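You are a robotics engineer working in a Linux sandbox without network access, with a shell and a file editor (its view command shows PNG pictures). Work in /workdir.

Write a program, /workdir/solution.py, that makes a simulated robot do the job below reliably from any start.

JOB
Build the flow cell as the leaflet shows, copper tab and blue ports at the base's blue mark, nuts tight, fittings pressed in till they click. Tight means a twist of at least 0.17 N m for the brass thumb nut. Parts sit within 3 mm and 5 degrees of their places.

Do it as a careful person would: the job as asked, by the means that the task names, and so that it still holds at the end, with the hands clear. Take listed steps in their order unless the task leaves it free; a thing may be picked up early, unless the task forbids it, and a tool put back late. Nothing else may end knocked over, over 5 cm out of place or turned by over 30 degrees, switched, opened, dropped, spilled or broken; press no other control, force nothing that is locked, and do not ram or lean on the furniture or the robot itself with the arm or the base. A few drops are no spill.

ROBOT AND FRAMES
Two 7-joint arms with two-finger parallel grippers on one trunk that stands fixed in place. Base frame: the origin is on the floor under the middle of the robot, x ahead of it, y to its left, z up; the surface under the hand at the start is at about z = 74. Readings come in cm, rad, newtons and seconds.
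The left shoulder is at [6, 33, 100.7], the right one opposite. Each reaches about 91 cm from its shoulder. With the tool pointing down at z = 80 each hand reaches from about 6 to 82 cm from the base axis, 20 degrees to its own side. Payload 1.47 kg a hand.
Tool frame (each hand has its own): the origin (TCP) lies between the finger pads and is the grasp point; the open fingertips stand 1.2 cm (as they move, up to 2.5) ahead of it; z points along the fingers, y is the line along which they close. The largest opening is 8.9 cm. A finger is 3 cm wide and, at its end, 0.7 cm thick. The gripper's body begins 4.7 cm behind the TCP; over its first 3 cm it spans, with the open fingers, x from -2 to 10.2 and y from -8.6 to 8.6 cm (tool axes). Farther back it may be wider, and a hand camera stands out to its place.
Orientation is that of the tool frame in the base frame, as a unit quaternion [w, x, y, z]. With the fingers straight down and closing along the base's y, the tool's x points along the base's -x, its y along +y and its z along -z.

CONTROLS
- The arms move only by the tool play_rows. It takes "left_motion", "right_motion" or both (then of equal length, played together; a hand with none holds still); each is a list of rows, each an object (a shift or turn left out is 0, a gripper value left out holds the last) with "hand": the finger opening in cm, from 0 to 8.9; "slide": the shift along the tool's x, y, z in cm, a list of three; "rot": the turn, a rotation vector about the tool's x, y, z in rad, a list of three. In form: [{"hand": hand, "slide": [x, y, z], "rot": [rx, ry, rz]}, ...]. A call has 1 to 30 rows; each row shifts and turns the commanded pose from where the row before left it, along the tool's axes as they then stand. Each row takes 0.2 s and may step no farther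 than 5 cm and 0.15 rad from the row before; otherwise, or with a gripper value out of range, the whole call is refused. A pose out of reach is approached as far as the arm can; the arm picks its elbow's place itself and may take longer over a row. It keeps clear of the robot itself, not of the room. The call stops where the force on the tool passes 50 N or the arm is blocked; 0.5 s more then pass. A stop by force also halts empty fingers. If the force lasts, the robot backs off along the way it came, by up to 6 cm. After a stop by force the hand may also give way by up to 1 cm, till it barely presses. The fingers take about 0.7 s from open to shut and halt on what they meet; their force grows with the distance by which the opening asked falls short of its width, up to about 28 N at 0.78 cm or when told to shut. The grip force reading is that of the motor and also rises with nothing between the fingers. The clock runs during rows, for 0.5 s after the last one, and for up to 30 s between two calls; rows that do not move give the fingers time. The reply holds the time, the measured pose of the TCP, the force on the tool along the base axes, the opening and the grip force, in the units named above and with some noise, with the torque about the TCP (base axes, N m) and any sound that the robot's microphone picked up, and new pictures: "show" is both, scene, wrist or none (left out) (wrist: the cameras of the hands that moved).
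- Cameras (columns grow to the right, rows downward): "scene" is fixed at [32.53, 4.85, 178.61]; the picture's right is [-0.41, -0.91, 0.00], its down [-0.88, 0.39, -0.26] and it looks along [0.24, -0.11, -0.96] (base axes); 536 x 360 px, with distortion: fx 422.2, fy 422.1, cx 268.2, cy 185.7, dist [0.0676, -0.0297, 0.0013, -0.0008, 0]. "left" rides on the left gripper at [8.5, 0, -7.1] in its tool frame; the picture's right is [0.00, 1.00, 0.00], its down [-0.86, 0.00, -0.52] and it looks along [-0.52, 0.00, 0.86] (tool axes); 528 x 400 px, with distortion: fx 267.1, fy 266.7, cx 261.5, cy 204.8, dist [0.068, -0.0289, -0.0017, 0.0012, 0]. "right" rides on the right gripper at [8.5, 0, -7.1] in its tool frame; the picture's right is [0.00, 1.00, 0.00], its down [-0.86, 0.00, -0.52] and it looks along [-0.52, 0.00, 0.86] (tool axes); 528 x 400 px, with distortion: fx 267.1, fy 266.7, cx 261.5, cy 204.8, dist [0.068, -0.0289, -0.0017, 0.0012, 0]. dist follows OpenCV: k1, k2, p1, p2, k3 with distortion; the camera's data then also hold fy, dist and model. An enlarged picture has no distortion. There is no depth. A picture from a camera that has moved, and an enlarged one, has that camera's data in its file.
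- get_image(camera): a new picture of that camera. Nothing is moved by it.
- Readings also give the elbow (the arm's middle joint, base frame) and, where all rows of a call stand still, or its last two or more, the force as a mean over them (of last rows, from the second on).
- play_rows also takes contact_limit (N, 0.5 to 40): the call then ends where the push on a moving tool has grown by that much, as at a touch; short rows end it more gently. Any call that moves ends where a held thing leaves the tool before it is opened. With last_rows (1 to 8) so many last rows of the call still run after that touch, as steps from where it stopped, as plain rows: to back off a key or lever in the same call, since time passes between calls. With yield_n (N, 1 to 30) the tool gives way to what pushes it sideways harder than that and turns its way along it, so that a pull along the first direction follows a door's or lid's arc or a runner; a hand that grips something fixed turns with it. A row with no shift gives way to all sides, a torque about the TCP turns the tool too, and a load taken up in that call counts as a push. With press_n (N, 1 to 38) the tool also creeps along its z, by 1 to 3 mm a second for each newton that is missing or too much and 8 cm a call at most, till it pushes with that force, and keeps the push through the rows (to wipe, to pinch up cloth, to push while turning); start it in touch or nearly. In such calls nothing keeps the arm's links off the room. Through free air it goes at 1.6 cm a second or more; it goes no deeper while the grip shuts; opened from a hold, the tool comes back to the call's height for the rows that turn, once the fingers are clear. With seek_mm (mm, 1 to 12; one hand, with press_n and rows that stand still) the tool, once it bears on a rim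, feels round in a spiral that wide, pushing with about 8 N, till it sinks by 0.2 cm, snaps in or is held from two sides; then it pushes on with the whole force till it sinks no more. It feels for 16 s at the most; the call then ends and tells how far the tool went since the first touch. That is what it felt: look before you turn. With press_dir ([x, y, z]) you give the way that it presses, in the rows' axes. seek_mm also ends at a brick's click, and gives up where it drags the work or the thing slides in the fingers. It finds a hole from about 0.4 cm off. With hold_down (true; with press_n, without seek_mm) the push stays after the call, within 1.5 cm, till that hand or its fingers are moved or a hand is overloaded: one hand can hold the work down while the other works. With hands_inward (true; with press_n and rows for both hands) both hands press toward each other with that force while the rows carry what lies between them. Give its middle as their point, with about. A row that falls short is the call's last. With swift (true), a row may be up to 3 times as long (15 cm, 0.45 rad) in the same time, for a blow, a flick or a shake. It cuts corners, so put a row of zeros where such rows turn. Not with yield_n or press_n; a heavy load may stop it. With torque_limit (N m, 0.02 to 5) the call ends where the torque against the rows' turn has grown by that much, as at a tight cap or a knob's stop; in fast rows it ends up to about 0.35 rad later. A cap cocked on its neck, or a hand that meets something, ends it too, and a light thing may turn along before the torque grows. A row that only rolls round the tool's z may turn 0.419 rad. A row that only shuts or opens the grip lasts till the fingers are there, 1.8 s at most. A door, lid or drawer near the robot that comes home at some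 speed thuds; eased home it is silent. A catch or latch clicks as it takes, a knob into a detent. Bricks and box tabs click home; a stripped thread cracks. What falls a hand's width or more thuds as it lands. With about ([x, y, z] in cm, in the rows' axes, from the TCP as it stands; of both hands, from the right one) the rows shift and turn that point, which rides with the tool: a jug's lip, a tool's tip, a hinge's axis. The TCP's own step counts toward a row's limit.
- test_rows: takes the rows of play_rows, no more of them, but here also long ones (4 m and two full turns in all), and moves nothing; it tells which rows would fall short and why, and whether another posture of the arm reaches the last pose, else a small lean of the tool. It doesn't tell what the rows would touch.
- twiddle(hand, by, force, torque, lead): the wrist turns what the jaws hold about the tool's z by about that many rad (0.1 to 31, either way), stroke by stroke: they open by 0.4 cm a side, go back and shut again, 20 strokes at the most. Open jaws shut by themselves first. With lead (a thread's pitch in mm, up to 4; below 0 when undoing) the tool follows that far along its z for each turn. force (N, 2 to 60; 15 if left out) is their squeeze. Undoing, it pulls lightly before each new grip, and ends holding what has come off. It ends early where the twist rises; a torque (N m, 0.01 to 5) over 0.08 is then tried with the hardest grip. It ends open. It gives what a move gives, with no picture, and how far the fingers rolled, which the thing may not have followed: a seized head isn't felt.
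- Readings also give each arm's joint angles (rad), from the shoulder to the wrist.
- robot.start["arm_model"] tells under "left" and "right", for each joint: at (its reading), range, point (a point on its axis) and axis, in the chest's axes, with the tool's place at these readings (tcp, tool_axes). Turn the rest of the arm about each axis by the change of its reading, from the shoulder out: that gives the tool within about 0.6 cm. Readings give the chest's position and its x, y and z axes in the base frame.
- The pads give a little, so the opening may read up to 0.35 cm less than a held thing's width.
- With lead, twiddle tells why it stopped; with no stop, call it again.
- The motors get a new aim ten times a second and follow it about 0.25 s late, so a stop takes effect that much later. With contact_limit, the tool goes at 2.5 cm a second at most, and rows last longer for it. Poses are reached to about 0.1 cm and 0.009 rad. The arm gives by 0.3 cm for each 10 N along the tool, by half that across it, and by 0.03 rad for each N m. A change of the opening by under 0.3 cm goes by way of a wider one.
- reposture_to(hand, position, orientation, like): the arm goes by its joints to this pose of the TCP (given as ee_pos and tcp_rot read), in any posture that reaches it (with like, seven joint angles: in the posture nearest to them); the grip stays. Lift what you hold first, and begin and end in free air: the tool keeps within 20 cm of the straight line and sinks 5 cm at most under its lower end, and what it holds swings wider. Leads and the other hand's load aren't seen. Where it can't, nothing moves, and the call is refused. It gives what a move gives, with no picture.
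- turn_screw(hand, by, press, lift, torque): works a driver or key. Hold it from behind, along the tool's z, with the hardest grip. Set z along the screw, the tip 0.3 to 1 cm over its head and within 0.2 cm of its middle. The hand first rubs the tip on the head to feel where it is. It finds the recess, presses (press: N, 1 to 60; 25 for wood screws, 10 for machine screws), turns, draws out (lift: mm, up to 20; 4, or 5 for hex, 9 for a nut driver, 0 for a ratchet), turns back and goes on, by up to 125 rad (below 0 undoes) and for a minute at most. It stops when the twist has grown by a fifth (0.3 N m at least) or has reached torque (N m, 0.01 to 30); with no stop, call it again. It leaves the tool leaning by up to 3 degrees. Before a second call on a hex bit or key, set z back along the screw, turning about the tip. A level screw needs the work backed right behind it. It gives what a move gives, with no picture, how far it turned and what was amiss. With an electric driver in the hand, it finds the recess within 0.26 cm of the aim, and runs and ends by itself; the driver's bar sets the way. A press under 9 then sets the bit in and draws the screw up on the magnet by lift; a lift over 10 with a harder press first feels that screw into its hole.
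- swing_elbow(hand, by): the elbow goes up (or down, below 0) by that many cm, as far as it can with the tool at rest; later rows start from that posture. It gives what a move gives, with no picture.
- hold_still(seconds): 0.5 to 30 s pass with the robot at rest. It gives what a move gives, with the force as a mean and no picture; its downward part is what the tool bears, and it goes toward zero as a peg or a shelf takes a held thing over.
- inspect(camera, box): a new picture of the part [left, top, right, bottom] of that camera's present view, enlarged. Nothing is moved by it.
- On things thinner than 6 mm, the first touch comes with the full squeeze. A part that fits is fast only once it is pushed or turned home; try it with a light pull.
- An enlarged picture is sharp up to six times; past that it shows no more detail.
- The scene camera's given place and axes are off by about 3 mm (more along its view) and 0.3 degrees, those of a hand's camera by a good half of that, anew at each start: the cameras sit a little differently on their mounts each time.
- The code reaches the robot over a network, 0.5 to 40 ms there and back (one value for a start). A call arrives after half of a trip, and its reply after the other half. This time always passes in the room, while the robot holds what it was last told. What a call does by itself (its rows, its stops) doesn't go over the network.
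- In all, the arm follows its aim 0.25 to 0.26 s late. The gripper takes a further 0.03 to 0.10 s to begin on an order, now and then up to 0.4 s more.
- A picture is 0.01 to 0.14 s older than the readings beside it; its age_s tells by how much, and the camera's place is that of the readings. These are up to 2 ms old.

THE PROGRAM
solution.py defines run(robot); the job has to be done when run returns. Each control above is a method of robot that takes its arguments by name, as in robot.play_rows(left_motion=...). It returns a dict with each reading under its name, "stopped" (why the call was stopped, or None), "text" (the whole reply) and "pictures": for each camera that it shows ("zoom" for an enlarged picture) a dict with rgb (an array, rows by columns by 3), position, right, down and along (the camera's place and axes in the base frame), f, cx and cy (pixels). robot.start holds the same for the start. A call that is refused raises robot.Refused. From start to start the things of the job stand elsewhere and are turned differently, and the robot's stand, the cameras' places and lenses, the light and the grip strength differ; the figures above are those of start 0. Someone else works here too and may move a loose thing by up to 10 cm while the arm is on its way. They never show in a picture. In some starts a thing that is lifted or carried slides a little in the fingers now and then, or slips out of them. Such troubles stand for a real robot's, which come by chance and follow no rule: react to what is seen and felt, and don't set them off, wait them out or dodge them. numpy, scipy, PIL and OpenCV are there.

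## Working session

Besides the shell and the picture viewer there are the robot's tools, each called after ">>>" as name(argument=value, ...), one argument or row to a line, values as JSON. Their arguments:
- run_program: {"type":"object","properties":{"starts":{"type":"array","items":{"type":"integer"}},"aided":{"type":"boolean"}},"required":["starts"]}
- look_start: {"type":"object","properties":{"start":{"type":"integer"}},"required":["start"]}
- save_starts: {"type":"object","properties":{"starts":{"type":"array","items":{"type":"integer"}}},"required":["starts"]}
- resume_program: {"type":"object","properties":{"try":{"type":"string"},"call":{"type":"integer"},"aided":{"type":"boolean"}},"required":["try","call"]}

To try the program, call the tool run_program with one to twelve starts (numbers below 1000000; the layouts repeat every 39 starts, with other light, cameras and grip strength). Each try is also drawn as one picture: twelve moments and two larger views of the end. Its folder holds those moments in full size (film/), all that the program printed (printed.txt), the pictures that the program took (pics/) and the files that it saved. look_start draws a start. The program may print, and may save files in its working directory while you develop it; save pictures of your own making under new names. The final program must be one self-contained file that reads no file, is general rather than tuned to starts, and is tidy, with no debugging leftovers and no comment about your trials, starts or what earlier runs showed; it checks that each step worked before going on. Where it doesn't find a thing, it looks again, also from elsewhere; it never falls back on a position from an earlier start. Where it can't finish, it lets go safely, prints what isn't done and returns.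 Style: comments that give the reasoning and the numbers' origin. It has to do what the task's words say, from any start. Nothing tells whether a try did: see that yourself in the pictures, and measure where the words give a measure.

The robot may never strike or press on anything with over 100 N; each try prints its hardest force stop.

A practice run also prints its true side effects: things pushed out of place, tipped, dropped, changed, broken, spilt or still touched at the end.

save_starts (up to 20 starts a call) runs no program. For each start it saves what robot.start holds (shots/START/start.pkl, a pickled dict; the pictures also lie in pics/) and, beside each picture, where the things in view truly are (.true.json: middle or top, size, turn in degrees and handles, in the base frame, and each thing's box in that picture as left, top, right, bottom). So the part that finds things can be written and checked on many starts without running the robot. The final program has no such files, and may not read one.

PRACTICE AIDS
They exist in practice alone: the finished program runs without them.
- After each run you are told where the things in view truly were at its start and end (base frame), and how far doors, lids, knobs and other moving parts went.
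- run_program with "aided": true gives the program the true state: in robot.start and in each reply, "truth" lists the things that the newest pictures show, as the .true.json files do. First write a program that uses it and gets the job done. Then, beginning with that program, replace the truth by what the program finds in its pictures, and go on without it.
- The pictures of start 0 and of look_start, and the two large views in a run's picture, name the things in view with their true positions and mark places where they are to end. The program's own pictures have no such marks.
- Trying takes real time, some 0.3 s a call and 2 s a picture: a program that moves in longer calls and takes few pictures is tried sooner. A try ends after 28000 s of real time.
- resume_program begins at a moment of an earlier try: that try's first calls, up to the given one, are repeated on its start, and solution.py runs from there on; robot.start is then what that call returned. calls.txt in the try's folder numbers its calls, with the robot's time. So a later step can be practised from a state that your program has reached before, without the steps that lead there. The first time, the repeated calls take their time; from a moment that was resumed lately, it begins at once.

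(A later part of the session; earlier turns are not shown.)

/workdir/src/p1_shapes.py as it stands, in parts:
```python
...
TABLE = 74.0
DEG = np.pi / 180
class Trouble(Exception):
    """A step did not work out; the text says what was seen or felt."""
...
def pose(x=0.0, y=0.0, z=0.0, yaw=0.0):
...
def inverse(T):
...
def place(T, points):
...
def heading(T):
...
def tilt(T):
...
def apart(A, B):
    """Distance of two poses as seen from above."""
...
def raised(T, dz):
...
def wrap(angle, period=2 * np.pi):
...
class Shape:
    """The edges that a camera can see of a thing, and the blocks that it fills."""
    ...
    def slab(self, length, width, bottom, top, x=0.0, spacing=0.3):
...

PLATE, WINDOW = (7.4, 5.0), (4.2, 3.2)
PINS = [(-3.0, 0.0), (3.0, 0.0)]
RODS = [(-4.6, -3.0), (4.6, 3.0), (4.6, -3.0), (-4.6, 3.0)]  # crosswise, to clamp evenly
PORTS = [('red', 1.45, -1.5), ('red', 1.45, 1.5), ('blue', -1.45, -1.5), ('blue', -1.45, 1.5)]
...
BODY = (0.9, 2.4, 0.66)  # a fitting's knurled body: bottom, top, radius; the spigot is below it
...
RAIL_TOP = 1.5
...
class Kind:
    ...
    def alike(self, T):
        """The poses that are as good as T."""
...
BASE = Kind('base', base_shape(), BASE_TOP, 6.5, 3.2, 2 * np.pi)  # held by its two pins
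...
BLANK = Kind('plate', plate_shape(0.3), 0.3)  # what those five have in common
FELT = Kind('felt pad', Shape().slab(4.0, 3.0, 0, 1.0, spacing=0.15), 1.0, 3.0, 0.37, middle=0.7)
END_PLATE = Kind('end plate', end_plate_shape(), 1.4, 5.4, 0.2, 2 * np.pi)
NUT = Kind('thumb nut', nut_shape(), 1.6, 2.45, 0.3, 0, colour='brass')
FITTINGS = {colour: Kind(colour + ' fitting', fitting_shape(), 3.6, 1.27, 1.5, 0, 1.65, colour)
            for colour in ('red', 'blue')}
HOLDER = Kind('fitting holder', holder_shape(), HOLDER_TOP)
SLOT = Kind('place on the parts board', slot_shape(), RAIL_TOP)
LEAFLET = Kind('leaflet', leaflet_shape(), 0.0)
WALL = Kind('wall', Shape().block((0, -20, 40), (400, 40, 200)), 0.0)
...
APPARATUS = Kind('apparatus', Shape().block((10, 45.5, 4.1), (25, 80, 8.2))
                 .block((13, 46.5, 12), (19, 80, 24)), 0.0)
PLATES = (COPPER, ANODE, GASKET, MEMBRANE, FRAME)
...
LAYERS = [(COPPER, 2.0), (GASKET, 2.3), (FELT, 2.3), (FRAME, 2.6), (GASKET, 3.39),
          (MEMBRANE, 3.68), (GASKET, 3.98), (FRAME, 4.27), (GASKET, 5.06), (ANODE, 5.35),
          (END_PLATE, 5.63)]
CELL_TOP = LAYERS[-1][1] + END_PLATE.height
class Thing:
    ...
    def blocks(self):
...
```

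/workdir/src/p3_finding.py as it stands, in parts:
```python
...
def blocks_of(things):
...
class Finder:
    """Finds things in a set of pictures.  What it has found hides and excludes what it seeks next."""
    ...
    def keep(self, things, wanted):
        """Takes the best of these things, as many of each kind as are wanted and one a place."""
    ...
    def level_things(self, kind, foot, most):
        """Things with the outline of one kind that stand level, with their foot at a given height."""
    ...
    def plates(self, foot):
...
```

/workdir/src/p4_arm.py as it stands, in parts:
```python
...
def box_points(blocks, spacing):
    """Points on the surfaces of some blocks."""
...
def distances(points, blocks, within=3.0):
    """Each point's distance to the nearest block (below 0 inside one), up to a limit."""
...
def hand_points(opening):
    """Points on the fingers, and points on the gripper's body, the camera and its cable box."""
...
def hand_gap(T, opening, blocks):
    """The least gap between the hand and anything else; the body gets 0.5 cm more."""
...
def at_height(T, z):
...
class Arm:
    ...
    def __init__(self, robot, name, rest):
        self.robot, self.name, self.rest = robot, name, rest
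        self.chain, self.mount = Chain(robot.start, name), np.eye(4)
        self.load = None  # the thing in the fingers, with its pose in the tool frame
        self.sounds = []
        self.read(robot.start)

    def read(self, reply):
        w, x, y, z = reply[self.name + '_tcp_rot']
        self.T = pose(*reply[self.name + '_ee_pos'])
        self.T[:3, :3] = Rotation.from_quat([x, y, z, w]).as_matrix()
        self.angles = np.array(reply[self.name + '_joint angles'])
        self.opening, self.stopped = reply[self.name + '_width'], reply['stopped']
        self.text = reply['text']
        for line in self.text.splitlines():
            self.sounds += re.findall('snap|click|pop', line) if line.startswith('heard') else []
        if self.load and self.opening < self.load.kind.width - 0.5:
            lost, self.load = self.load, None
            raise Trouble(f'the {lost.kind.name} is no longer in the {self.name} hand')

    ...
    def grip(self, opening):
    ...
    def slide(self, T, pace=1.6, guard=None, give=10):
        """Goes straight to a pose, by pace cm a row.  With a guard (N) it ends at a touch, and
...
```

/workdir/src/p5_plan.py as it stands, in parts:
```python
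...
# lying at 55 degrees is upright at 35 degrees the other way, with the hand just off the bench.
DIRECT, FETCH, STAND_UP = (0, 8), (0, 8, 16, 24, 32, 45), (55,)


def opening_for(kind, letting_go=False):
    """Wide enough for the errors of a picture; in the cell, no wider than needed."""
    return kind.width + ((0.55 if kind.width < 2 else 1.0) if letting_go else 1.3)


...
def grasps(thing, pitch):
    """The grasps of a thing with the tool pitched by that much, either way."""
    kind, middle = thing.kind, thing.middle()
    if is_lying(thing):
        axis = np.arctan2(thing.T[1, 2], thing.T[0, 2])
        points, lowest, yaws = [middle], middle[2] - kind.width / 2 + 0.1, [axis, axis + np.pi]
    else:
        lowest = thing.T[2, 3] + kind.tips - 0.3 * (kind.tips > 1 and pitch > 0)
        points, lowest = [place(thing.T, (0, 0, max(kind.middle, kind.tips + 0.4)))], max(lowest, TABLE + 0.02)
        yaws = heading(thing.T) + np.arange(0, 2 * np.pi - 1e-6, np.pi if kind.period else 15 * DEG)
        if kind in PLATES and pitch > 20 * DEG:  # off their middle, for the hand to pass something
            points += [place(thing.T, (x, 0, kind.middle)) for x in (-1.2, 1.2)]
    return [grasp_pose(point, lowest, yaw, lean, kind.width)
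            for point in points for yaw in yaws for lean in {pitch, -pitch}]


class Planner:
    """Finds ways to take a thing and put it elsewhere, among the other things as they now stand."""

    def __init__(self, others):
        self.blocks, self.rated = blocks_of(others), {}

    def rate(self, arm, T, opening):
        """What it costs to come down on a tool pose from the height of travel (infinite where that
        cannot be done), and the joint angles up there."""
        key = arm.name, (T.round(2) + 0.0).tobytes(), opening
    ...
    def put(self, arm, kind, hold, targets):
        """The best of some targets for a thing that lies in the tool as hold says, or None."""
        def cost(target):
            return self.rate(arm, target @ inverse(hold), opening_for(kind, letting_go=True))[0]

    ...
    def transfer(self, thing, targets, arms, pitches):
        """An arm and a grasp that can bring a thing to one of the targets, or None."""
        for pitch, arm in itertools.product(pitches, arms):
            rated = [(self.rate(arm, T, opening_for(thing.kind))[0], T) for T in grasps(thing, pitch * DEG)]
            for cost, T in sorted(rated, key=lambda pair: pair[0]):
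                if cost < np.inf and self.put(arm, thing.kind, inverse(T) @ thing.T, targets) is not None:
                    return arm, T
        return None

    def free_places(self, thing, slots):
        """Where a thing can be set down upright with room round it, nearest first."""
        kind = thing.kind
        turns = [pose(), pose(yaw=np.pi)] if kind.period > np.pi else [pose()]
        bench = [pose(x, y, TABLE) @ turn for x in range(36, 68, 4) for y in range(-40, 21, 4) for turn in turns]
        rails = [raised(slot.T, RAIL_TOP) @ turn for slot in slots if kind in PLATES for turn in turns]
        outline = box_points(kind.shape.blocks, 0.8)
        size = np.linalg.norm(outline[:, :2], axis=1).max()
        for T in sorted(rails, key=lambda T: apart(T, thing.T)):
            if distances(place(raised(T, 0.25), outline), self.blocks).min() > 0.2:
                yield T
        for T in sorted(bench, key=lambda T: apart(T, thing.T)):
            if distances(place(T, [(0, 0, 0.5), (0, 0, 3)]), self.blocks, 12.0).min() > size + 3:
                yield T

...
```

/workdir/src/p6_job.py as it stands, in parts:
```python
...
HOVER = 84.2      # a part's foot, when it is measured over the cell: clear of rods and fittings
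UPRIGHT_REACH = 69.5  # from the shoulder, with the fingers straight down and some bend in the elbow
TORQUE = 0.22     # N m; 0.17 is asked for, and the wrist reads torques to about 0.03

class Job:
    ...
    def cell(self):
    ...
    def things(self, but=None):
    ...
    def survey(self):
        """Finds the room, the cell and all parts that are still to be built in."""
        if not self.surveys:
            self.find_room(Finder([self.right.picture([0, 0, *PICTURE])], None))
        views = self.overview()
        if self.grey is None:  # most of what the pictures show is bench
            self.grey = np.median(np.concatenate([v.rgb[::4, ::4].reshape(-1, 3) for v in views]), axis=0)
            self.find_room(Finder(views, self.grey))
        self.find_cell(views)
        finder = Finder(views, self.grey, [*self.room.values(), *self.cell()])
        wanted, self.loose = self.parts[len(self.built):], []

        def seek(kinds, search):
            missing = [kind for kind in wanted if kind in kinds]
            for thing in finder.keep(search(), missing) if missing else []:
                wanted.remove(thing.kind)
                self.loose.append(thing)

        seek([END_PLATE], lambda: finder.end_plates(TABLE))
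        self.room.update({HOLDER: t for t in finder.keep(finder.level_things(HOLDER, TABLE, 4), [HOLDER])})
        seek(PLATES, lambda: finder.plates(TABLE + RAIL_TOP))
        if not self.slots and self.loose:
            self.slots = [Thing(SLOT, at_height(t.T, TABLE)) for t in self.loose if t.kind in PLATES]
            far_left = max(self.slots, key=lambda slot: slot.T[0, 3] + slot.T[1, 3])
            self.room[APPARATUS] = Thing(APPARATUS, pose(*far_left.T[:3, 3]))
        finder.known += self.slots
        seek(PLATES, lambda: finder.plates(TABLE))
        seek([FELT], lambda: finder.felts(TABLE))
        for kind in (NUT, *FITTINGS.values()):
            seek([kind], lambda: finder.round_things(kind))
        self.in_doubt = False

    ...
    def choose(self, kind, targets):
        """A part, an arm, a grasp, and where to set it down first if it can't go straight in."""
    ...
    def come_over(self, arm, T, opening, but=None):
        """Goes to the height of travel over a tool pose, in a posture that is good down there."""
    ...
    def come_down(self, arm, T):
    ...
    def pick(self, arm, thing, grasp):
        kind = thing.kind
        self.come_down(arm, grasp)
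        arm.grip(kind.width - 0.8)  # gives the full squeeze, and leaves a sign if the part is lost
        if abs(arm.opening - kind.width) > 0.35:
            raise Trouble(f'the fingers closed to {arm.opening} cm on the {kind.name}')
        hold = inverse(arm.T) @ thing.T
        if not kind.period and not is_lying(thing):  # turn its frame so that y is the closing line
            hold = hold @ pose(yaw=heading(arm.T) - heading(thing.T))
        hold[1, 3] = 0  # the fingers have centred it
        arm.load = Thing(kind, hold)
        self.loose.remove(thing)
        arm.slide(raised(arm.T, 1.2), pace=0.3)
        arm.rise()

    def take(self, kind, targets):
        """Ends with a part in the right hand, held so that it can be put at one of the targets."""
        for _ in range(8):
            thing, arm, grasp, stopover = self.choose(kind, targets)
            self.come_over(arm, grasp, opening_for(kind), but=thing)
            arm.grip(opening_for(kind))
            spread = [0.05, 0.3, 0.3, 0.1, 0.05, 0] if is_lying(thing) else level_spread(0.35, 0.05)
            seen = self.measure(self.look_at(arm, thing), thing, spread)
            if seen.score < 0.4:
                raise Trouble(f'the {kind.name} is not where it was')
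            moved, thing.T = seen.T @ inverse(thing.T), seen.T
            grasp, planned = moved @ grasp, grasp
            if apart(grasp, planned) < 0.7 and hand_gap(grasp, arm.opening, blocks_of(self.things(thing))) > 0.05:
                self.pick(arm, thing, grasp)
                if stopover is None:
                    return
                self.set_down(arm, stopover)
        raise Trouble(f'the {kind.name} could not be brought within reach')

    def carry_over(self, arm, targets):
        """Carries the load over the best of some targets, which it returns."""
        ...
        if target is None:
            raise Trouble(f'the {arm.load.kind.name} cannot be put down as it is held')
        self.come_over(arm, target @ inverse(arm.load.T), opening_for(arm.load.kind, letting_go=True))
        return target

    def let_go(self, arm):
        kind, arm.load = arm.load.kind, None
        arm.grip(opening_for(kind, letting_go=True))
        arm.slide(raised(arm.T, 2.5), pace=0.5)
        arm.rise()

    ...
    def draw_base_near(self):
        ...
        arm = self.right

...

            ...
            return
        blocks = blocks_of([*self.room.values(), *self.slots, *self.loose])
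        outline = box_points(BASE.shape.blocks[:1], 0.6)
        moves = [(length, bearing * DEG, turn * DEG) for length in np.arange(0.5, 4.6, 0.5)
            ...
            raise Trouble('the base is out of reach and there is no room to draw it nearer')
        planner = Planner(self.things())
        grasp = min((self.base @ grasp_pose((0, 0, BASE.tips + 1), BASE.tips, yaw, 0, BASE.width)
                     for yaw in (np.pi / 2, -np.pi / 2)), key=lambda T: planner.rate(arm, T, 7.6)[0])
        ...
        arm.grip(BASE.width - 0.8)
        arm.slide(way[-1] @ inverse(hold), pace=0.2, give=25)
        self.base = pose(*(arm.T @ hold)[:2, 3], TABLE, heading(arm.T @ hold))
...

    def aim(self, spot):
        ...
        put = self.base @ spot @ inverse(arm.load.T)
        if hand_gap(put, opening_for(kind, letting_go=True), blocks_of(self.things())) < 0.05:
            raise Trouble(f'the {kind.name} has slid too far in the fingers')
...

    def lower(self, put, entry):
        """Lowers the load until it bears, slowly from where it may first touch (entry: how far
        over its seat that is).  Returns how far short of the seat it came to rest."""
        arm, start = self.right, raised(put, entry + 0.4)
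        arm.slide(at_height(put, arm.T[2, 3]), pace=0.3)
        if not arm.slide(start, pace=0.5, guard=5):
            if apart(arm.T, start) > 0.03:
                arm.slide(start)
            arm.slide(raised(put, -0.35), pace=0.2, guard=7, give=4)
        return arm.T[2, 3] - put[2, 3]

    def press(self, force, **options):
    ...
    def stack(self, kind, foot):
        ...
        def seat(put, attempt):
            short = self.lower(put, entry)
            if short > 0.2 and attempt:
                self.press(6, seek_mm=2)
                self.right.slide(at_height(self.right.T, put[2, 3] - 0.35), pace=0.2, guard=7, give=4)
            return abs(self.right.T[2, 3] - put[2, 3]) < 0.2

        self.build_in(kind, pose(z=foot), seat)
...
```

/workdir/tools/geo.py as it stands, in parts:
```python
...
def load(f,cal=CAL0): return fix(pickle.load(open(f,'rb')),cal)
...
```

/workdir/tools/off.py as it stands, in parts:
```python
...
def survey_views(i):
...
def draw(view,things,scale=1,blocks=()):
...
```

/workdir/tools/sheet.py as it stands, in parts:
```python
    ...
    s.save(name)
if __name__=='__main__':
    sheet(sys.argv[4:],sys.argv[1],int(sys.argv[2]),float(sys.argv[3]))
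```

```bash
cd /workdir; for s in 6 9; do echo == $s; grep -E "STEP|CHOOSE|LOWER|TROUBLE|BASE|mark|measure|stopped" runs/017_start$s/log.txt | cut -c1-170 | head -60; done
```

```text
== 6
[25 41s]   mark 0.002504228
[25 41s]   mark 0.50042737
[25 41s] BASE (67.97 -6.55 74.00 y-178.5 t0.0) mount [ 0.03 -0.03  0.23 -1.84  0.5   0.57]
[25 41s] STEP 0 bring the base within reach
[28 77s]   measure base (67.93 -6.57 74.00 y-178.4 t0.0) d [0.05 0.02 0.   0.   0.   0.09] score 0.75
[35 90s]   measure base (65.54 -9.92 74.00 y174.6 t0.0) d [ 0.06 -0.15  0.    0.    0.    0.78] score 0.74
[35 90s] STEP 1 stack the copper cathode
[35 90s] CHOOSE copper cathode (49.24 18.98 75.50 y6.2 t0.0) right (49.24 18.98 77.45 y6.2 t0.0) direct cpu 0.2
[38 95s]   measure copper cathode (49.23 18.97 75.50 y6.3 t0.0) d [-0.02 -0.01  0.    0.    0.    0.07] score 0.72
[46 110s]   measure copper cathode (65.50 -10.05 84.20 y174.4 t0.4) d [ 0.05  0.08 -0.04  0.    0.35 -0.13] score 0.86
[46 110s]   measure copper cathode (65.50 -10.05 84.20 y174.4 t0.4) d [ 0.05  0.08 -0.04 -0.    0.39 -0.12] score 0.86
[46 110s]   measure base (65.54 -9.96 74.00 y174.6 t0.0) d [-0.    0.04  0.    0.    0.   -0.05] score 0.74
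[49 119s]     play r 27 {'contact_limit': 7} [65.61, -9.87, 78.21] w 5.04 F [0.2, 0.2, -0.8] q3 0.0 q7 -2.7 stopped in row 27 (right hand): the force on the tool changed 
[49 119s]   LOWER short 0.22 off [-0.01  0.01]
[53 123s]   measure copper cathode (65.60 -9.97 84.24 y174.3 t0.4) d [ 0.01  0.01 -0.01  0.    0.07 -0.05] score 0.86
[53 123s]   measure copper cathode (65.60 -9.98 84.23 y174.3 t0.5) d [ 0.01  0.01 -0.01 -0.    0.09 -0.04] score 0.87
[53 123s]   measure base (65.53 -9.97 74.00 y174.6 t0.0) d [0.01 0.01 0.   0.   0.   0.  ] score 0.76
[57 133s]     play r 27 {'contact_limit': 7} [65.62, -9.88, 78.2] w 5.04 F [0.0, 0.6, 1.3] q3 0.1 q7 -2.6 stopped in row 27 (right hand): the force on the tool changed by
[57 133s]   LOWER short 0.21 off [-0.02  0.  ]
[59 151s]     play r 3 {'contact_limit': 7} [65.41, -9.95, 78.22] w 5.04 F [-0.6, -0.6, 1.7] q3 0.1 q7 -2.6 stopped in row 3 (right hand): the force on the tool changed b
[63 155s]   measure copper cathode (65.59 -9.93 84.22 y174.4 t0.1) d [-0.    0.03 -0.02  0.02 -0.04  0.01] score 0.85
[63 155s]   measure copper cathode (65.59 -9.93 84.21 y174.4 t0.1) d [-0.    0.03 -0.03  0.02 -0.02  0.01] score 0.85
[63 155s]   measure base (65.33 -10.03 74.00 y174.3 t0.0) d [ 0.19  0.08  0.    0.    0.   -0.27] score 0.74
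[67 165s]     play r 27 {'contact_limit': 7} [65.4, -9.92, 78.19] w 5.04 F [-0.7, -0.4, 0.6] q3 0.1 q7 -2.6 stopped in row 27 (right hand): the force on the tool changed 
[67 165s]   LOWER short 0.18 off [ 0. -0.]
[71 169s]   measure base (65.38 -10.01 74.00 y174.1 t0.0) d [-0.04 -0.03  0.    0.    0.   -0.19] score 0.72
[71 169s]   measure copper cathode (65.34 -10.00 76.01 y174.0 t0.0) d [ 0.   -0.03  0.01  0.    0.   -0.3 ] score 0.87
[71 169s] STEP 2 stack the gasket
[71 169s] CHOOSE gasket (50.11 11.04 75.50 y6.3 t0.0) right (50.11 11.04 77.45 y6.3 t0.0) direct cpu 0.3
[74 176s]   measure gasket (50.09 11.05 75.50 y6.2 t0.0) d [-0.01  0.02  0.    0.    0.   -0.05] score 0.86
[82 188s]   measure gasket (65.34 -10.06 84.16 y-6.1 t0.5) d [-0.04 -0.04 -0.03 -0.01  0.42 -0.01] score 0.79
[82 188s]   measure gasket (65.32 -10.05 84.14 y-6.1 t0.6) d [-0.05 -0.04 -0.05 -0.01  0.57 -0.01] score 0.80
[82 188s]   measure base (65.37 -10.00 74.00 y174.4 t0.0) d [ 0.01 -0.01  0.    0.    0.    0.29] score 0.64
[86 197s]     play r 26 {'contact_limit': 7} [65.43, -9.91, 78.55] w 4.99 F [0.2, 0.1, 0.7] q3 0.0 q7 0.5 stopped in row 26 (right hand): the force on the tool changed by
[86 197s]   LOWER short 0.24 off [-0.01 -0.06]
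[90 201s]   measure gasket (65.43 -9.94 84.19 y-5.6 t0.1) d [ 0.01 -0.01 -0.03 -0.    0.17  0.01] score 0.83
[90 201s]   measure gasket (65.43 -9.94 84.19 y-5.6 t0.2) d [ 0.   -0.01 -0.03 -0.    0.22  0.01] score 0.83
[90 201s]   measure base (65.38 -10.00 74.00 y174.5 t0.0) d [-0.02  0.01  0.    0.    0.    0.09] score 0.67
[94 211s]     play r 26 {'contact_limit': 7} [65.45, -9.92, 78.52] w 4.99 F [0.1, -0.1, 0.9] q3 0.0 q7 0.5 stopped in row 26 (right hand): the force on the tool changed b
[94 211s]   LOWER short 0.18 off [ 0.01 -0.05]
[98 215s]   measure base (65.41 -10.00 74.00 y174.2 t0.0) d [-0.02 -0.    0.    0.    0.   -0.27] score 0.72
[98 215s]   measure gasket (65.41 -10.02 76.24 y174.2 t0.0) d [-0.02  0.01 -0.06  0.    0.   -0.3 ] score 0.88
[98 215s] STEP 3 stack the felt pad
[98 215s] choose TROUBLE there is no room to grasp the felt pad
[111 230s] STEP 3 stack the felt pad
[111 230s] choose TROUBLE there is no room to grasp the felt pad
[124 274s] STEP 3 stack the felt pad
[124 274s] choose TROUBLE there is no room to grasp the felt pad
[138 318s] STEP 3 stack the felt pad
[138 318s] choose TROUBLE there is no room to grasp the felt pad
[151 360s] STEP 3 stack the felt pad
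[151 360s] choose TROUBLE there is no room to grasp the felt pad
== 9
[24 37s]   mark 0.45164233
[24 37s]   mark -0.019678697
[24 37s] BASE (55.85 -9.09 74.00 y46.8 t0.0) mount [-0.09 -0.01  0.   -4.68  1.32 -0.23]
[24 37s] STEP 0 bring the base within reach
[24 37s] STEP 1 stack the copper cathode
[24 37s] CHOOSE copper cathode (52.75 22.55 75.50 y-1.3 t0.0) right (52.47 22.55 77.64 y-1.3 t8.0) direct cpu 0.8
[27 72s]   measure copper cathode (52.75 22.53 75.50 y-1.6 t0.0) d [ 0.01 -0.02  0.    0.    0.   -0.25] score 0.75
[35 85s]   measure copper cathode (55.86 -9.04 84.21 y46.7 t0.4) d [-0.06  0.   -0.04 -0.02  0.34 -0.19] score 0.86
[35 85s]   measure copper cathode (55.85 -9.05 84.18 y46.7 t0.6) d [-0.08  0.   -0.07 -0.02  0.62 -0.17] score 0.86
[35 85s]   measure base (55.85 -9.06 74.00 y46.8 t0.0) d [ 0.03  0.02  0.    0.    0.   -0.01] score 0.73
[39 95s]     play r 27 {'contact_limit': 7} [55.71, -9.24, 78.36] w 4.98 F [0.6, -0.3, -0.5] q3 0.1 q7 -0.4 stopped in row 27 (right hand): the force on the tool changed 
[39 95s]   LOWER short 0.22 off [0.02 0.01]
[43 99s]   measure copper cathode (55.86 -9.06 84.27 y46.7 t0.4) d [-0.01  0.04 -0.02 -0.   -0.01 -0.12] score 0.90
[43 99s]   measure copper cathode (55.86 -9.07 84.26 y46.7 t0.3) d [-0.01  0.04 -0.03 -0.    0.09 -0.14] score 0.88
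[43 99s]   measure base (55.84 -9.04 74.00 y46.7 t0.0) d [ 0.    0.03  0.    0.    0.   -0.05] score 0.74
[47 108s]     play r 27 {'contact_limit': 7} [55.69, -9.26, 78.36] w 4.98 F [0.8, -0.3, -0.5] q3 0.1 q7 -0.4 stopped in row 27 (right hand): the force on the tool changed
[47 108s]   LOWER short 0.20 off [-0.02 -0.  ]
[49 126s]     play r 3 {'contact_limit': 7} [55.5, -9.34, 78.25] w 4.98 F [0.4, 1.1, 0.1] q3 0.1 q7 -0.4 stopped in row 3 (right hand): the force on the tool changed by a
[53 131s]   measure base (55.66 -9.17 74.00 y47.3 t0.0) d [-0.22  0.04  0.    0.    0.    0.6 ] score 0.72
[53 131s]   measure copper cathode (55.71 -9.09 76.14 y47.3 t0.0) d [-0.13  0.06  0.14  0.    0.    0.58] score 0.77
[53 131s] STEP 2 stack the gasket
[53 131s] CHOOSE gasket (52.53 14.54 75.50 y-1.3 t0.0) right (52.53 14.54 77.45 y-1.3 t0.0) direct cpu 0.3
[56 135s]   measure gasket (52.52 14.53 75.50 y-1.5 t0.0) d [-0.01 -0.01  0.    0.    0.   -0.2 ] score 0.89
[64 148s]   measure gasket (55.66 -9.09 84.21 y47.4 t0.8) d [-0.    0.01 -0.02 -0.07  0.76 -0.14] score 0.83
[64 148s]   measure gasket (55.64 -9.10 84.19 y47.4 t1.0) d [-0.02  0.01 -0.04 -0.07  0.98 -0.12] score 0.84
[64 148s]   measure base (55.68 -9.20 74.00 y47.7 t0.0) d [-0.01 -0.04  0.    0.    0.    0.32] score 0.72
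[68 158s]     play r 26 {'contact_limit': 7} [55.54, -9.32, 78.54] w 5.01 F [1.9, 1.3, 0.3] q3 0.0 q7 -0.4 stopped in row 26 (right hand): the force on the tool changed b
[68 158s]   LOWER short 0.25 off [-0.08 -0.03]
[72 161s]   measure gasket (55.74 -9.24 84.27 y47.6 t0.2) d [-0.03 -0.    0.01 -0.04  0.21 -0.03] score 0.84
[72 161s]   measure gasket (55.74 -9.25 84.26 y47.6 t0.3) d [-0.04 -0.    0.   -0.04  0.3  -0.02] score 0.84
[72 161s]   measure base (55.64 -9.25 74.00 y47.7 t0.0) d [-0.06  0.    0.    0.    0.   -0.  ] score 0.68
[76 167s]     play r 25 {'contact_limit': 7} [55.61, -9.31, 82.1] w 5.01 F [-0.1, 0.2, -1.4] q3 0.1 q7 -0.4 stopped in row 8 (right hand): the force on the tool changed b
[76 167s]   LOWER short 3.82 off [0.08 0.03]
[77 172s]     play r 6 {'press_n': 6, 'seek_mm': 2} [55.54, -9.36, 78.51] w 5.01 F [-0.5, -0.4, 2.6] q3 0.1 q7 -0.4 the right tool went since the first touch: [-0.1, -0.0
[78 173s]     play r 3 {'contact_limit': 7} [55.57, -9.35, 78.51] w 5.01 F [1.5, -0.7, 1.0] q3 0.1 q7 -0.4 stopped in row 3 (right hand): the force on the tool changed by
[82 177s]   measure gasket (55.68 -9.30 84.27 y47.7 t0.0) d [-0.   -0.01 -0.03 -0.05  0.01 -0.07] score 0.83
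[82 177s]   measure gasket (55.68 -9.30 84.27 y47.7 t0.1) d [-0.01 -0.01 -0.03 -0.05  0.05 -0.06] score 0.84
[82 177s]   measure base (55.62 -9.27 74.00 y47.8 t0.0) d [-0.03  0.    0.    0.    0.    0.16] score 0.67
[86 183s]     play r 26 {'contact_limit': 7} [55.62, -9.3, 82.12] w 5.01 F [0.5, -0.4, 0.3] q3 0.1 q7 -0.4 stopped in row 8 (right hand): the force on the tool changed by
[86 183s]   LOWER short 3.81 off [0.12 0.03]
[87 187s]     play r 6 {'press_n': 6, 'seek_mm': 2} [55.59, -9.31, 78.52] w 5.01 F [-0.2, -1.1, 0.8] q3 0.1 q7 -0.4 the right tool went since the first touch: [-0.04, 0.0
[88 188s]     play r 3 {'contact_limit': 7} [55.59, -9.31, 78.52] w 5.01 F [0.1, -0.4, 0.1] q3 0.1 q7 -0.4 stopped in row 3 (right hand): the force on the tool changed by
[93 195s]   measure gasket (39.99 -28.10 88.02 y-0.2 t0.4) d [ 0.03 -0.04  0.02 -0.07  0.19 -0.03] score 0.87
[93 195s]   measure gasket (39.99 -28.10 88.03 y-0.2 t0.4) d [ 0.03 -0.04  0.03 -0.07  0.15 -0.02] score 0.86
[96 201s]     play r 19 {'contact_limit': 2.5} [39.8, -27.99, 76.35] w 5.01 F [-0.6, 0.3, 0.6] q3 0.0 q7 0.1 stopped in row 7 (right hand): the force on the tool changed 
[112 217s] STEP 2 stack the gasket
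[112 217s] CHOOSE gasket (40.14 -28.22 75.50 y-179.9 t0.0) right (40.14 -28.22 77.45 y0.1 t0.0) direct cpu 0.2
[115 250s]   measure gasket (40.33 -28.19 75.50 y179.7 t0.0) d [-0.19 -0.03  0.    0.    0.   -0.36] score 0.47
[133 269s] STEP 2 stack the gasket
[133 269s] CHOOSE gasket (39.98 -28.23 75.50 y-0.1 t0.0) right (39.98 -28.23 77.45 y-0.1 t0.0) direct cpu 0.3
[136 303s]   measure gasket (40.31 -28.21 75.50 y-0.3 t0.0) d [ 0.33  0.02  0.    0.    0.   -0.16] score 0.47
[154 323s] STEP 2 stack the gasket
[154 323s] CHOOSE gasket (40.26 -28.24 75.50 y-179.5 t0.0) right (40.26 -28.24 77.45 y0.5 t0.0) direct cpu 0.2
[157 357s]   measure gasket (40.34 -28.17 75.50 y179.8 t0.0) d [-0.08 -0.07  0.    0.    0.   -0.76] score 0.45
[175 375s] STEP 2 stack the gasket
[175 375s] CHOOSE gasket (40.14 -28.22 75.50 y-179.9 t0.0) right (40.14 -28.22 77.45 y0.1 t0.0) direct cpu 0.1
[178 410s]   measure gasket (40.25 -28.19 75.50 y179.8 t0.0) d [-0.1  -0.03  0.    0.    0.   -0.3 ] score 0.42
```

```bash
cd /workdir; python3 - <<'E'
import re
def sub(f,a,b,n=1):
    s=open(f).read(); assert s.count(a)>=1,(f,a); open(f,'w').write(s.replace(a,b) if n==0 else s.replace(a,b,n))
open('tools/ed.py','w').write('''def sub(f,a,b,n=1):
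    f='/workdir/src/'+[x for x in __import__('os').listdir('/workdir/src') if x.startswith('p%d'%f)][0]
    s=open(f).read(); assert s.count(a)>=1,(f,a); assert n==0 or s.count(a)==1,('many',a); open(f,'w').write(s.replace(a,b))
''')
E
cat > /tmp/ed1.py <<'E'
exec(open('/workdir/tools/ed.py').read())
# --- span
sub(5,'''def opening_for(kind, letting_go=False):
    """Wide enough for the errors of a picture; in the cell, no wider than needed."""
    return kind.width + ((0.55 if kind.width < 2 else 1.0) if letting_go else 1.3)
''','''def span(kind, hold):
    """The width between the fingers of a thing that lies in the tool as hold says."""
    return FELT_LENGTH if kind is FELT and abs(hold[1, 0]) > 0.7 else kind.width


def opening_for(kind, hold, letting_go=False):
    """Wide enough for the errors of a picture; in the cell, no wider than needed."""
    return span(kind, hold) + ((0.55 if kind.width < 2 else 1.0) if letting_go else 1.3)
''')
sub(1,"PLATE, WINDOW = (7.4, 5.0), (4.2, 3.2)","PLATE, WINDOW, FELT_LENGTH = (7.4, 5.0), (4.2, 3.2), 4.0")
sub(1,"Shape().slab(4.0, 3.0, 0, 1.0, spacing=0.15)","Shape().slab(FELT_LENGTH, 3.0, 0, 1.0, spacing=0.15)")
sub(5,'''        yaws = heading(thing.T) + np.arange(0, 2 * np.pi - 1e-6, np.pi if kind.period else 15 * DEG)
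''','''        between = np.pi / 2 if kind is FELT else np.pi if kind.period else 15 * DEG
        yaws = heading(thing.T) + np.arange(0, 2 * np.pi - 1e-6, between)
''')
sub(5,"opening_for(kind, letting_go=True))[0]","opening_for(kind, hold, letting_go=True))[0]")
sub(5,"rated = [(self.rate(arm, T, opening_for(thing.kind))[0], T) for T in grasps(thing, pitch * DEG)]",
"""rated = [(self.rate(arm, T, opening_for(thing.kind, inverse(T) @ thing.T))[0], T)
                     for T in grasps(thing, pitch * DEG)]""")
sub(6,'''        kind = thing.kind
        self.come_down(arm, grasp)
        arm.grip(kind.width - 0.8)  # gives the full squeeze, and leaves a sign if the part is lost
        if abs(arm.opening - kind.width) > 0.35:
''','''        kind, width = thing.kind, span(thing.kind, inverse(grasp) @ thing.T)
        self.come_down(arm, grasp)
        arm.grip(width - 0.8)  # gives the full squeeze, and leaves a sign if the part is lost
        if abs(arm.opening - width) > 0.35:
''')
sub(6,'''        arm.load = Thing(kind, hold)
''','''        arm.load, arm.span = Thing(kind, hold), width
''')
sub(4,"self.opening < self.load.kind.width - 0.5","self.opening < self.span - 0.5")
sub(4,"        self.load = None  # the thing in the fingers, with its pose in the tool frame\n","        self.load, self.span = None, 0.0  # what the fingers hold, posed in the tool frame; its width\n")
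sub(6,'''            self.come_over(arm, grasp, opening_for(kind), but=thing)
            arm.grip(opening_for(kind))
''','''            opening = opening_for(kind, inverse(grasp) @ thing.T)
            self.come_over(arm, grasp, opening, but=thing)
            arm.grip(opening)
''')
sub(6,"opening_for(arm.load.kind, letting_go=True))","opening_for(arm.load.kind, arm.load.T, letting_go=True))")
sub(6,'''        kind, arm.load = arm.load.kind, None
        arm.grip(opening_for(kind, letting_go=True))
''','''        held, arm.load = arm.load, None
        arm.grip(opening_for(held.kind, held.T, letting_go=True))
''')
sub(6,"if hand_gap(put, opening_for(kind, letting_go=True),","if hand_gap(put, opening_for(kind, arm.load.T, letting_go=True),")
# --- lowering
sub(6,'''        arm, start = self.right, raised(put, entry + 0.4)
        arm.slide(at_height(put, arm.T[2, 3]), pace=0.3)
        if not arm.slide(start, pace=0.5, guard=5):
            if apart(arm.T, start) > 0.03:
                arm.slide(start)
            arm.slide(raised(put, -0.35), pace=0.2, guard=7, give=4)
        return arm.T[2, 3] - put[2, 3]
''','''        arm, start = self.right, raised(put, entry + 0.3)
        arm.slide(at_height(put, arm.T[2, 3]), pace=0.3)
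        if not arm.slide(start, pace=0.5, guard=5):
            for _ in range(2):
                if apart(arm.T, start) > 0.035:
                    arm.slide(start)
            # The tapers of pins and holes take up what is left of the error, if the arm gives way.
            if not self.sink(put[2, 3] + max(entry - 0.7, -0.35), 0.1) and entry > 0.35:
                self.sink(put[2, 3] - 0.35, 0.2)
        return arm.T[2, 3] - put[2, 3]

    def sink(self, z, pace):
        return self.right.slide(at_height(self.right.T, z), pace, guard=10, give=2)
''')
sub(6,'''            short = self.lower(put, entry)
            if short > 0.2 and attempt:
                self.press(6, seek_mm=2)
                self.right.slide(at_height(self.right.T, put[2, 3] - 0.35), pace=0.2, guard=7, give=4)
            return abs(self.right.T[2, 3] - put[2, 3]) < 0.2
''','''            # Fingertips that reach round a thin plate come to rest on the layer below it.
            tips = place(put, hand_points(kind.width)[0])[:, 2].min()
            allowed = 0.15 + max(TABLE + foot - tips, 0)
            if self.lower(put, entry) > allowed and attempt:
                self.press(6, seek_mm=2)
                self.sink(put[2, 3] - 0.35, 0.2)
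            return -0.25 < self.right.T[2, 3] - put[2, 3] < allowed
''')
# --- survey
sub(6,'''        self.room.update({HOLDER: t for t in finder.keep(finder.level_things(HOLDER, TABLE, 4), [HOLDER])})
        seek(PLATES, lambda: finder.plates(TABLE + RAIL_TOP))
''','''        seek(PLATES, lambda: finder.plates(TABLE + RAIL_TOP) + (finder.plates(TABLE) if self.slots else []))
''')
sub(6,'''        seek(PLATES, lambda: finder.plates(TABLE))
''','''        holders = [holder for holder in finder.level_things(HOLDER, TABLE, 8) if holder.score > 0.6]
        self.room.update({HOLDER: holder for holder in finder.keep(holders, [HOLDER])})
''')
sub(6,"finder = Finder(views, self.grey, [*self.room.values(), *self.cell()])","finder = Finder(views, self.grey, [t for t in self.room.values() if t.kind is not HOLDER] + self.cell())")
E
python3 /tmp/ed1.py; cat tools/off.py; python3 - <<'E'
import pickle
for i in (0,6): print([(n,T[:3,3].round(1).tolist()) for n,T,s in pickle.load(open(f'/workdir/data/known{i}.pkl','rb'))][:6])
E
```

```text
import pickle,json,glob,time,sys
sys.path.insert(0,'/workdir/tools')
for f in sorted(glob.glob('/workdir/src/p*.py')): exec(compile(open(f).read(),f,'exec'))
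from sheet import sheet
np.set_printoptions(precision=3,suppress=True,linewidth=170)
def toolT(t): 
    T=np.eye(4); T[:3,3]=t[0]; T[:3,:3]=t[1]; return T
def mk(p,w=8.9,mount=np.eye(4)):
    return View(p,mount,finger_shape(p.get('width',w)).blocks_at(toolT(p['tcp'])) if 'tcp' in p else [])
def survey_views(i):
    s=[p for p in pickle.load(open(f'/workdir/data/survey{i}.pkl','rb')) if 'dist' not in p]
    tr={}
    for p in pickle.load(open(f'/workdir/data/survey{i}.pkl','rb')):
        for t in p['truth'] or []: tr[(t['name'],round(t['centre'][0]),round(t['centre'][1]))]=t
    return [mk(p) for p in s],list(tr.values())
def draw(view,things,scale=1,blocks=()):
    im=cv2.resize(np.clip(view.rgb,0,255).astype(np.uint8),None,fx=scale,fy=scale,interpolation=cv2.INTER_CUBIC)
    for shape,T in things:
        pts,_=shape.seen_from(place(inverse(T),view.eye)); w=place(T,pts); k=view.shows(w,shape.blocks_at(T)+list(blocks))
        for u in (view.pixels(w[k])+0.5)*scale-0.5: cv2.circle(im,(int(u[0]*16),int(u[1]*16)),14,(0,255,0),-1,cv2.LINE_AA,4)
    return im
REGION=(26,100,-64,32)
[('wall', [58.0, -54.4, 74.2]), ('leaflet', [79.7, -11.3, 74.4]), ('base', [58.4, -12.2, 74.0]), ('end plate', [38.0, -22.3, 74.0]), ('fitting holder', [71.1, -29.3, 74.0]), ('flow frame', [49.0, 0.8, 75.5])]
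[('wall', [58.0, -49.6, 74.2]), ('leaflet', [79.4, 7.6, 74.3]), ('base', [68.1, -6.4, 74.0]), ('end plate', [45.6, -28.6, 74.0]), ('fitting holder', [71.4, -29.0, 74.0]), ('flow frame', [51.1, 3.2, 75.5])]
```

```bash
cd /workdir; cat > /tmp/ed2.py <<'E'
exec(open('/workdir/tools/ed.py').read())
s=open('/workdir/src/p6_job.py').read()
a=s.index("        blocks = blocks_of([*self.room.values(), *self.slots, *self.loose])\n        outline")
b=s.index("        planner = Planner(self.things())\n        grasp = min((self.base @ grasp_pose")
s=s[:a]+"        goal = nearer_place(self.base, reach, [*self.room.values(), *self.slots], self.loose)\n"+s[b:]
s=s.replace("arm.slide(way[-1] @ inverse(hold), pace=0.2, give=25)","arm.slide(goal @ inverse(hold), pace=0.2, give=25)")
s=s.replace("UPRIGHT_REACH = 69.5  # from the shoulder, with the fingers straight down and some bend in the elbow\n","")
open('/workdir/src/p6_job.py','w').write(s)
sub(5,'''DIRECT, FETCH, STAND_UP = (0, 8), (0, 8, 16, 24, 32, 45), (55,)
''','''DIRECT, FETCH, STAND_UP = (0, 8), (0, 8, 16, 24, 32, 45), (55,)
UPRIGHT_REACH = 69.5  # from the shoulder, with the fingers straight down and some bend in the elbow
''')
sub(5,'''class Planner:
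''','''def nearer_place(base, reach, fixtures, parts):
    """Where to draw the base for reach(pose) to be small enough: not far, not turned by much,
    touching nothing on the way, and leaving the parts round it room for the fingers."""
    outline, choices = box_points(BASE.shape.blocks[:1], 0.6), []

    def gaps(T, things):
        return np.array([distances(place(T, outline), thing.blocks(), 4.0).min() for thing in things])

    least = np.minimum(gaps(base, fixtures + parts) - 0.05, 1.0)
    for length, bearing, turn in itertools.product(np.arange(0.5, 4.3, 0.4), np.arange(120, 285, 15) * DEG,
                                                   np.arange(-24, 25, 8) * DEG):
        way = [pose(share * length * np.cos(bearing), share * length * np.sin(bearing)) @ base
               @ pose(yaw=share * turn) for share in (0.33, 0.67, 1)]
        if reach(way[-1]) < UPRIGHT_REACH and all((gaps(T, fixtures + parts) > least).all() for T in way):
            choices.append((0.3 * length + abs(turn) + ((4.0 - gaps(way[-1], parts)) ** 2).sum(), way[-1]))
    if not choices:
        raise Trouble('the base is out of reach and there is no room to draw it nearer')
    return min(choices, key=lambda choice: choice[0])[1]


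class Planner:
''')
E
python3 /tmp/ed2.py
cat > tools/dry.py <<'E'
exec(open('/workdir/tools/off.py').read())
class R:
    Refused=Exception
    def __init__(s,st): s.start=st
K = {k.name: k for k in (BASE, END_PLATE, HOLDER, LEAFLET, NUT, FELT, WALL, SLOT, APPARATUS, *PLATES, *FITTINGS.values())}
def setup(i):
    st=pickle.load(open(f'/workdir/shots/{i}/start.pkl','rb')); st.setdefault('stopped',None); st.setdefault('text','')
    job=Job(R(st)); kn=[Thing(K[n],T,s) for n,T,s in pickle.load(open(f'/workdir/data/known{i}.pkl','rb'))]
    wanted=list(job.parts)
    for t in sorted(kn,key=lambda t:-t.score):
        if t.kind is BASE: job.base=t.T
        elif t.kind in (WALL,LEAFLET,HOLDER): job.room[t.kind]=t
        elif t.kind in wanted: wanted.remove(t.kind); job.loose.append(t)
    _,tr=survey_views(i); b=[t for t in tr if t['name']=='cell base'][0]
    yaw=[v for k,v in b.items() if 'turn' in k or 'yaw' in k][0]
    if abs(wrap(heading(job.base)-yaw*DEG))>1: job.base=job.base@pose(yaw=np.pi)
    job.slots=[Thing(SLOT,at_height(t.T,TABLE)) for t in job.loose if t.kind in PLATES]
    fl=max(job.slots,key=lambda s:s.T[0,3]+s.T[1,3]); job.room[APPARATUS]=Thing(APPARATUS,pose(*fl.T[:3,3]))
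    return job,wanted
def dry(job):
    out=[]
    def reach(T): return max(apart(T@pose(x,y),pose(*job.right.chain.points[0])) for x,y in RODS)
    if reach(job.base)>=UPRIGHT_REACH+0.5:
        g=nearer_place(job.base,reach,[*job.room.values(),*job.slots],job.loose); out.append('nudge %.1f/%.0f'%(apart(g,job.base),wrap(heading(g)-heading(job.base))/DEG)); job.base=g
    spots=[pose(z=f) for _,f in LAYERS]+[pose(x,y,CELL_TOP) for x,y in RODS]+[pose(x,y,CELL_TOP-BODY[0]) for _,x,y in PORTS]
    for n,(kind,spot) in enumerate(zip(job.parts,spots)):
        sp=spot if kind is not NUT else raised(spot,0.6)
        txt=''
        for _ in range(5):
            try: thing,arm,grasp,stop=job.choose(kind,kind.alike(job.base@sp))
            except Trouble as e:
                c=[t for t in job.loose if t.kind is kind]; txt+=' FAIL%s'%[t.T[:2,3].round().tolist() for t in c]
                if c: job.loose.remove(c[0])
                break
            job.loose.remove(thing); p=round((np.pi-tilt(grasp))/DEG)
            if stop is None:
                if p: txt+=f' p{p}'
                break
            T=Planner(job.things()).put(arm,kind,inverse(grasp)@thing.T,stop); job.loose.append(Thing(kind,T))
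            txt+=f' {arm.name[0].upper()}{p}>'+('rail' if T[2,3]>75.2 and kind in PLATES else 'laid' if tilt(T)>1 else 'bench')
        if txt: out.append(f'{n+1}{kind.name[:4]}:'+txt)
        job.built.append(Thing(kind,spot))
        if kind is NUT:
            pl=Planner(job.things(but=None)); nut=job.cell()[-1]
            c=min(pl.rate(job.right,T,3.6)[0] for T in grasps(nut,0))
            if c==np.inf: out.append(f'{n+1} NOTURN')
    return out
if __name__=='__main__':
    for i in map(int,sys.argv[1:]):
        t=time.time(); job,w=setup(i)
        try: o=dry(job)
        except Trouble as e: o=['TROUBLE',str(e)]
        print(i,'%.0fs'%(time.time()-t),[k.name for k in w] or '',' | '.join(o),flush=True)
E
export OMP_NUM_THREADS=1; (python3 tools/dry.py 0 1 2 3 4 5 6 7 8 9 > /tmp/d1 2>&1 & python3 tools/dry.py 10 11 12 13 14 15 16 17 18 19 > /tmp/d2 2>&1; wait); cat /tmp/d1 /tmp/d2
```

```text
0 51s  7gask: p8 | 8flow: p8 | 9gask: L8>rail | 10tita: R45>rail | 17red : R32>bench | 19blue: p8
1 84s  3felt: R45>bench | 7gask: L0>rail | 8flow: p8 | 9gask: L8>rail | 10tita: FAIL[[72.0, 14.0]] | 16red : p8 | 17red : R16>bench | 18blue: p8 | 19blue: R16>laid R55>bench
2 55s  1copp: p8 | 3felt: p8 | 6memb: p8 | 7gask: R24>rail | 8flow: L8>rail | 9gask: L16>rail | 10tita: FAIL[[73.0, 18.0]] | 17red : p8 | 19blue: p8
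3 61s  1copp: p8 | 3felt: R16>bench | 6memb: p8 | 7gask: L8>rail | 8flow: L8>rail | 9gask: L16>rail | 10tita: FAIL[[73.0, 18.0]] | 17red : p8 | 19blue: p8
4 55s  4flow: p8 | 6memb: p8 | 7gask: L8>rail | 8flow: R16>rail | 9gask: R32>rail | 10tita: FAIL[[73.0, 19.0]] | 15thum: p8 | 19blue: R16>bench
5 44s  7gask: L8>rail | 8flow: p8 | 9gask: L0>rail | 10tita: FAIL[[65.0, 23.0]] | 17red : R16>bench | 18blue: p8 | 19blue: R24>bench
6 64s  nudge 4.1/24 | 3felt: p8 | 6memb: p8 | 7gask: R16>rail | 8flow: R16>rail | 9gask: L16>rail | 10tita: R45>rail | 16red : p8 | 17red : R16>bench | 19blue: p8
7 46s  3felt: R45>bench | 7gask: p8 | 8flow: p8 | 9gask: L8>rail | 10tita: R45>rail | 12thum: p8 | 17red : R16>bench
8 35s  nudge 2.1/0 | 3felt: R24>bench | 7gask: R16>rail | 9gask: L0>rail | 10tita: FAIL[[65.0, 22.0]] | 17red : R16>bench
9 41s  1copp: R16>bench | 6memb: L0>rail | 7gask: L8>rail | 8flow: L16>rail | 9gask: R45>rail | 10tita: FAIL[[74.0, 22.0]] | 17red : p8 | 19blue: R55>bench
10 57s  1copp: R16>bench | 6memb: p8 | 7gask: L16>rail | 8flow: L8>rail | 9gask: L8>rail | 10tita: FAIL[[72.0, 22.0]] | 17red : p8 | 19blue: p8
11 84s  nudge 2.1/0 | 6memb: p8 | 7gask: L16>rail | 8flow: L8>rail | 9gask: L16>rail | 10tita: R45>rail | 14thum: p8 | 16red : p8 | 17red : R55>bench | 19blue: R16>laid R55>bench
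12 87s  8flow: p8 | 9gask: p8 | 10tita: R24>rail | 15thum: R16>bench | 16red : R16>bench | 17red : R32>bench | 18blue: p8 | 19blue: R32>laid R55>bench
13 65s  1copp: p8 | 6memb: p8 | 7gask: L8>rail | 8flow: p8 | 9gask: L8>rail | 10tita: FAIL[[72.0, 19.0]] | 15thum: R16>bench | 17red : R16>bench | 18blue: p8 | 19blue: R16>bench
14 65s  3felt: R45>bench | 7gask: p8 | 8flow: p8 | 9gask: L0>rail | 10tita: R24>rail | 12thum: p8 | 17red : R45>bench | 18blue: p8 | 19blue: p8
15 58s  1copp: R16>bench | 3felt: R16>bench | 6memb: L0>rail | 7gask: L0>rail | 8flow: L8>rail | 9gask: L8>rail | 10tita: FAIL[[75.0, 20.0]] | 14thum: p8 | 17red : R16>bench
16 39s  8flow: p8 | 9gask: R16>rail | 10tita: R45>rail | 15thum: p8
17 37s  7gask: p8 | 9gask: L0>rail | 10tita: R45>rail | 13thum: p8 | 15thum: p8 | 16red : p8 | 18blue: p8 | 19blue: R8>laid R55>bench
18 39s  1copp: p8 | 6memb: L0>rail | 7gask: L0>rail | 8flow: R24>rail | 9gask: L16>rail | 10tita: FAIL[[77.0, 17.0]] | 14thum: p8 | 15thum: R24>bench | 17red : p8
19 26s  7gask: L8>rail | 9gask: L0>rail | 10tita: FAIL[[65.0, 20.0]] | 17red : R16>bench
```

```bash
cd /workdir; cat > /tmp/v.py <<'E'
exec(open('/workdir/tools/dry.py').read().split("if __name__")[0])
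ims=[]
for i in (1,5,9,18):
    job,_=setup(i); views,tr=survey_views(i)
    print(i,len(views),job.room[WALL].T[1,3].round(1), job.room[LEAFLET].T[:2,3].round(1),job.room[APPARATUS].T[:2,3].round(1))
    v=max(views,key=lambda v:v.eye[0]+2*v.eye[1])
    ims.append(draw(v,[]))
print(ims[0].shape)
cv2.imwrite('/tmp/o.png',np.vstack([np.hstack(ims[:2]),np.hstack(ims[2:])])[...,::-1])
E
python3 /tmp/v.py
```

```text
1 6 -48.6 [82.3 -6.9] [72.2 14.1]
5 6 -49.0 [80.5 -6. ] [65.3 22.6]
9 6 -48.8 [79.5 -9.1] [73.7 22. ]
18 6 -54.2 [ 84.1 -15.2] [76.6 17.1]
(399, 528, 3)
```

View /tmp/o.png

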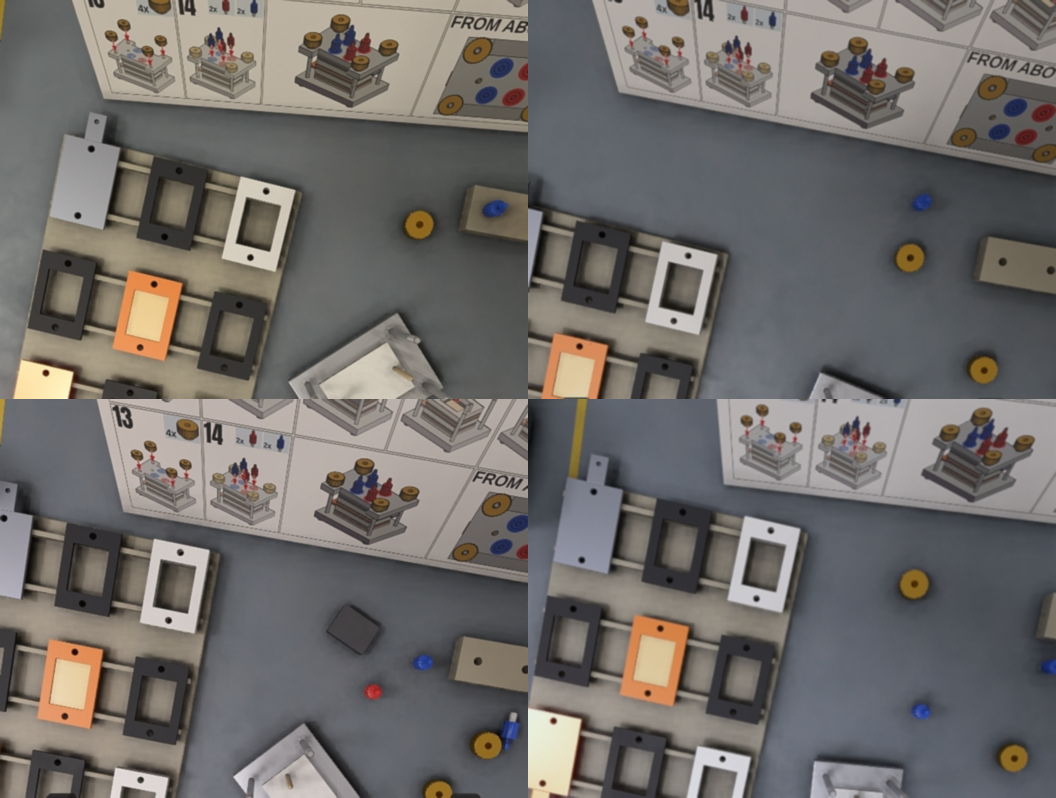

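```bash
cd /workdir; cat > /tmp/v.py <<'E'
exec(open('/workdir/tools/dry.py').read().split("if __name__")[0])
ims=[]
for i in (1,5,9,18,15,19):
    st=pickle.load(open(f'shots/{i}/start.pkl','rb')); im=st['pictures']['scene']['rgb']
    ims.append(cv2.resize(im[20:220,0:268],None,fx=1.7,fy=1.7,interpolation=cv2.INTER_CUBIC))
cv2.imwrite('/tmp/o.png',np.vstack([np.hstack(ims[:3]),np.hstack(ims[3:])])[...,::-1])
E
python3 /tmp/v.py
```

```text
(no output)
```

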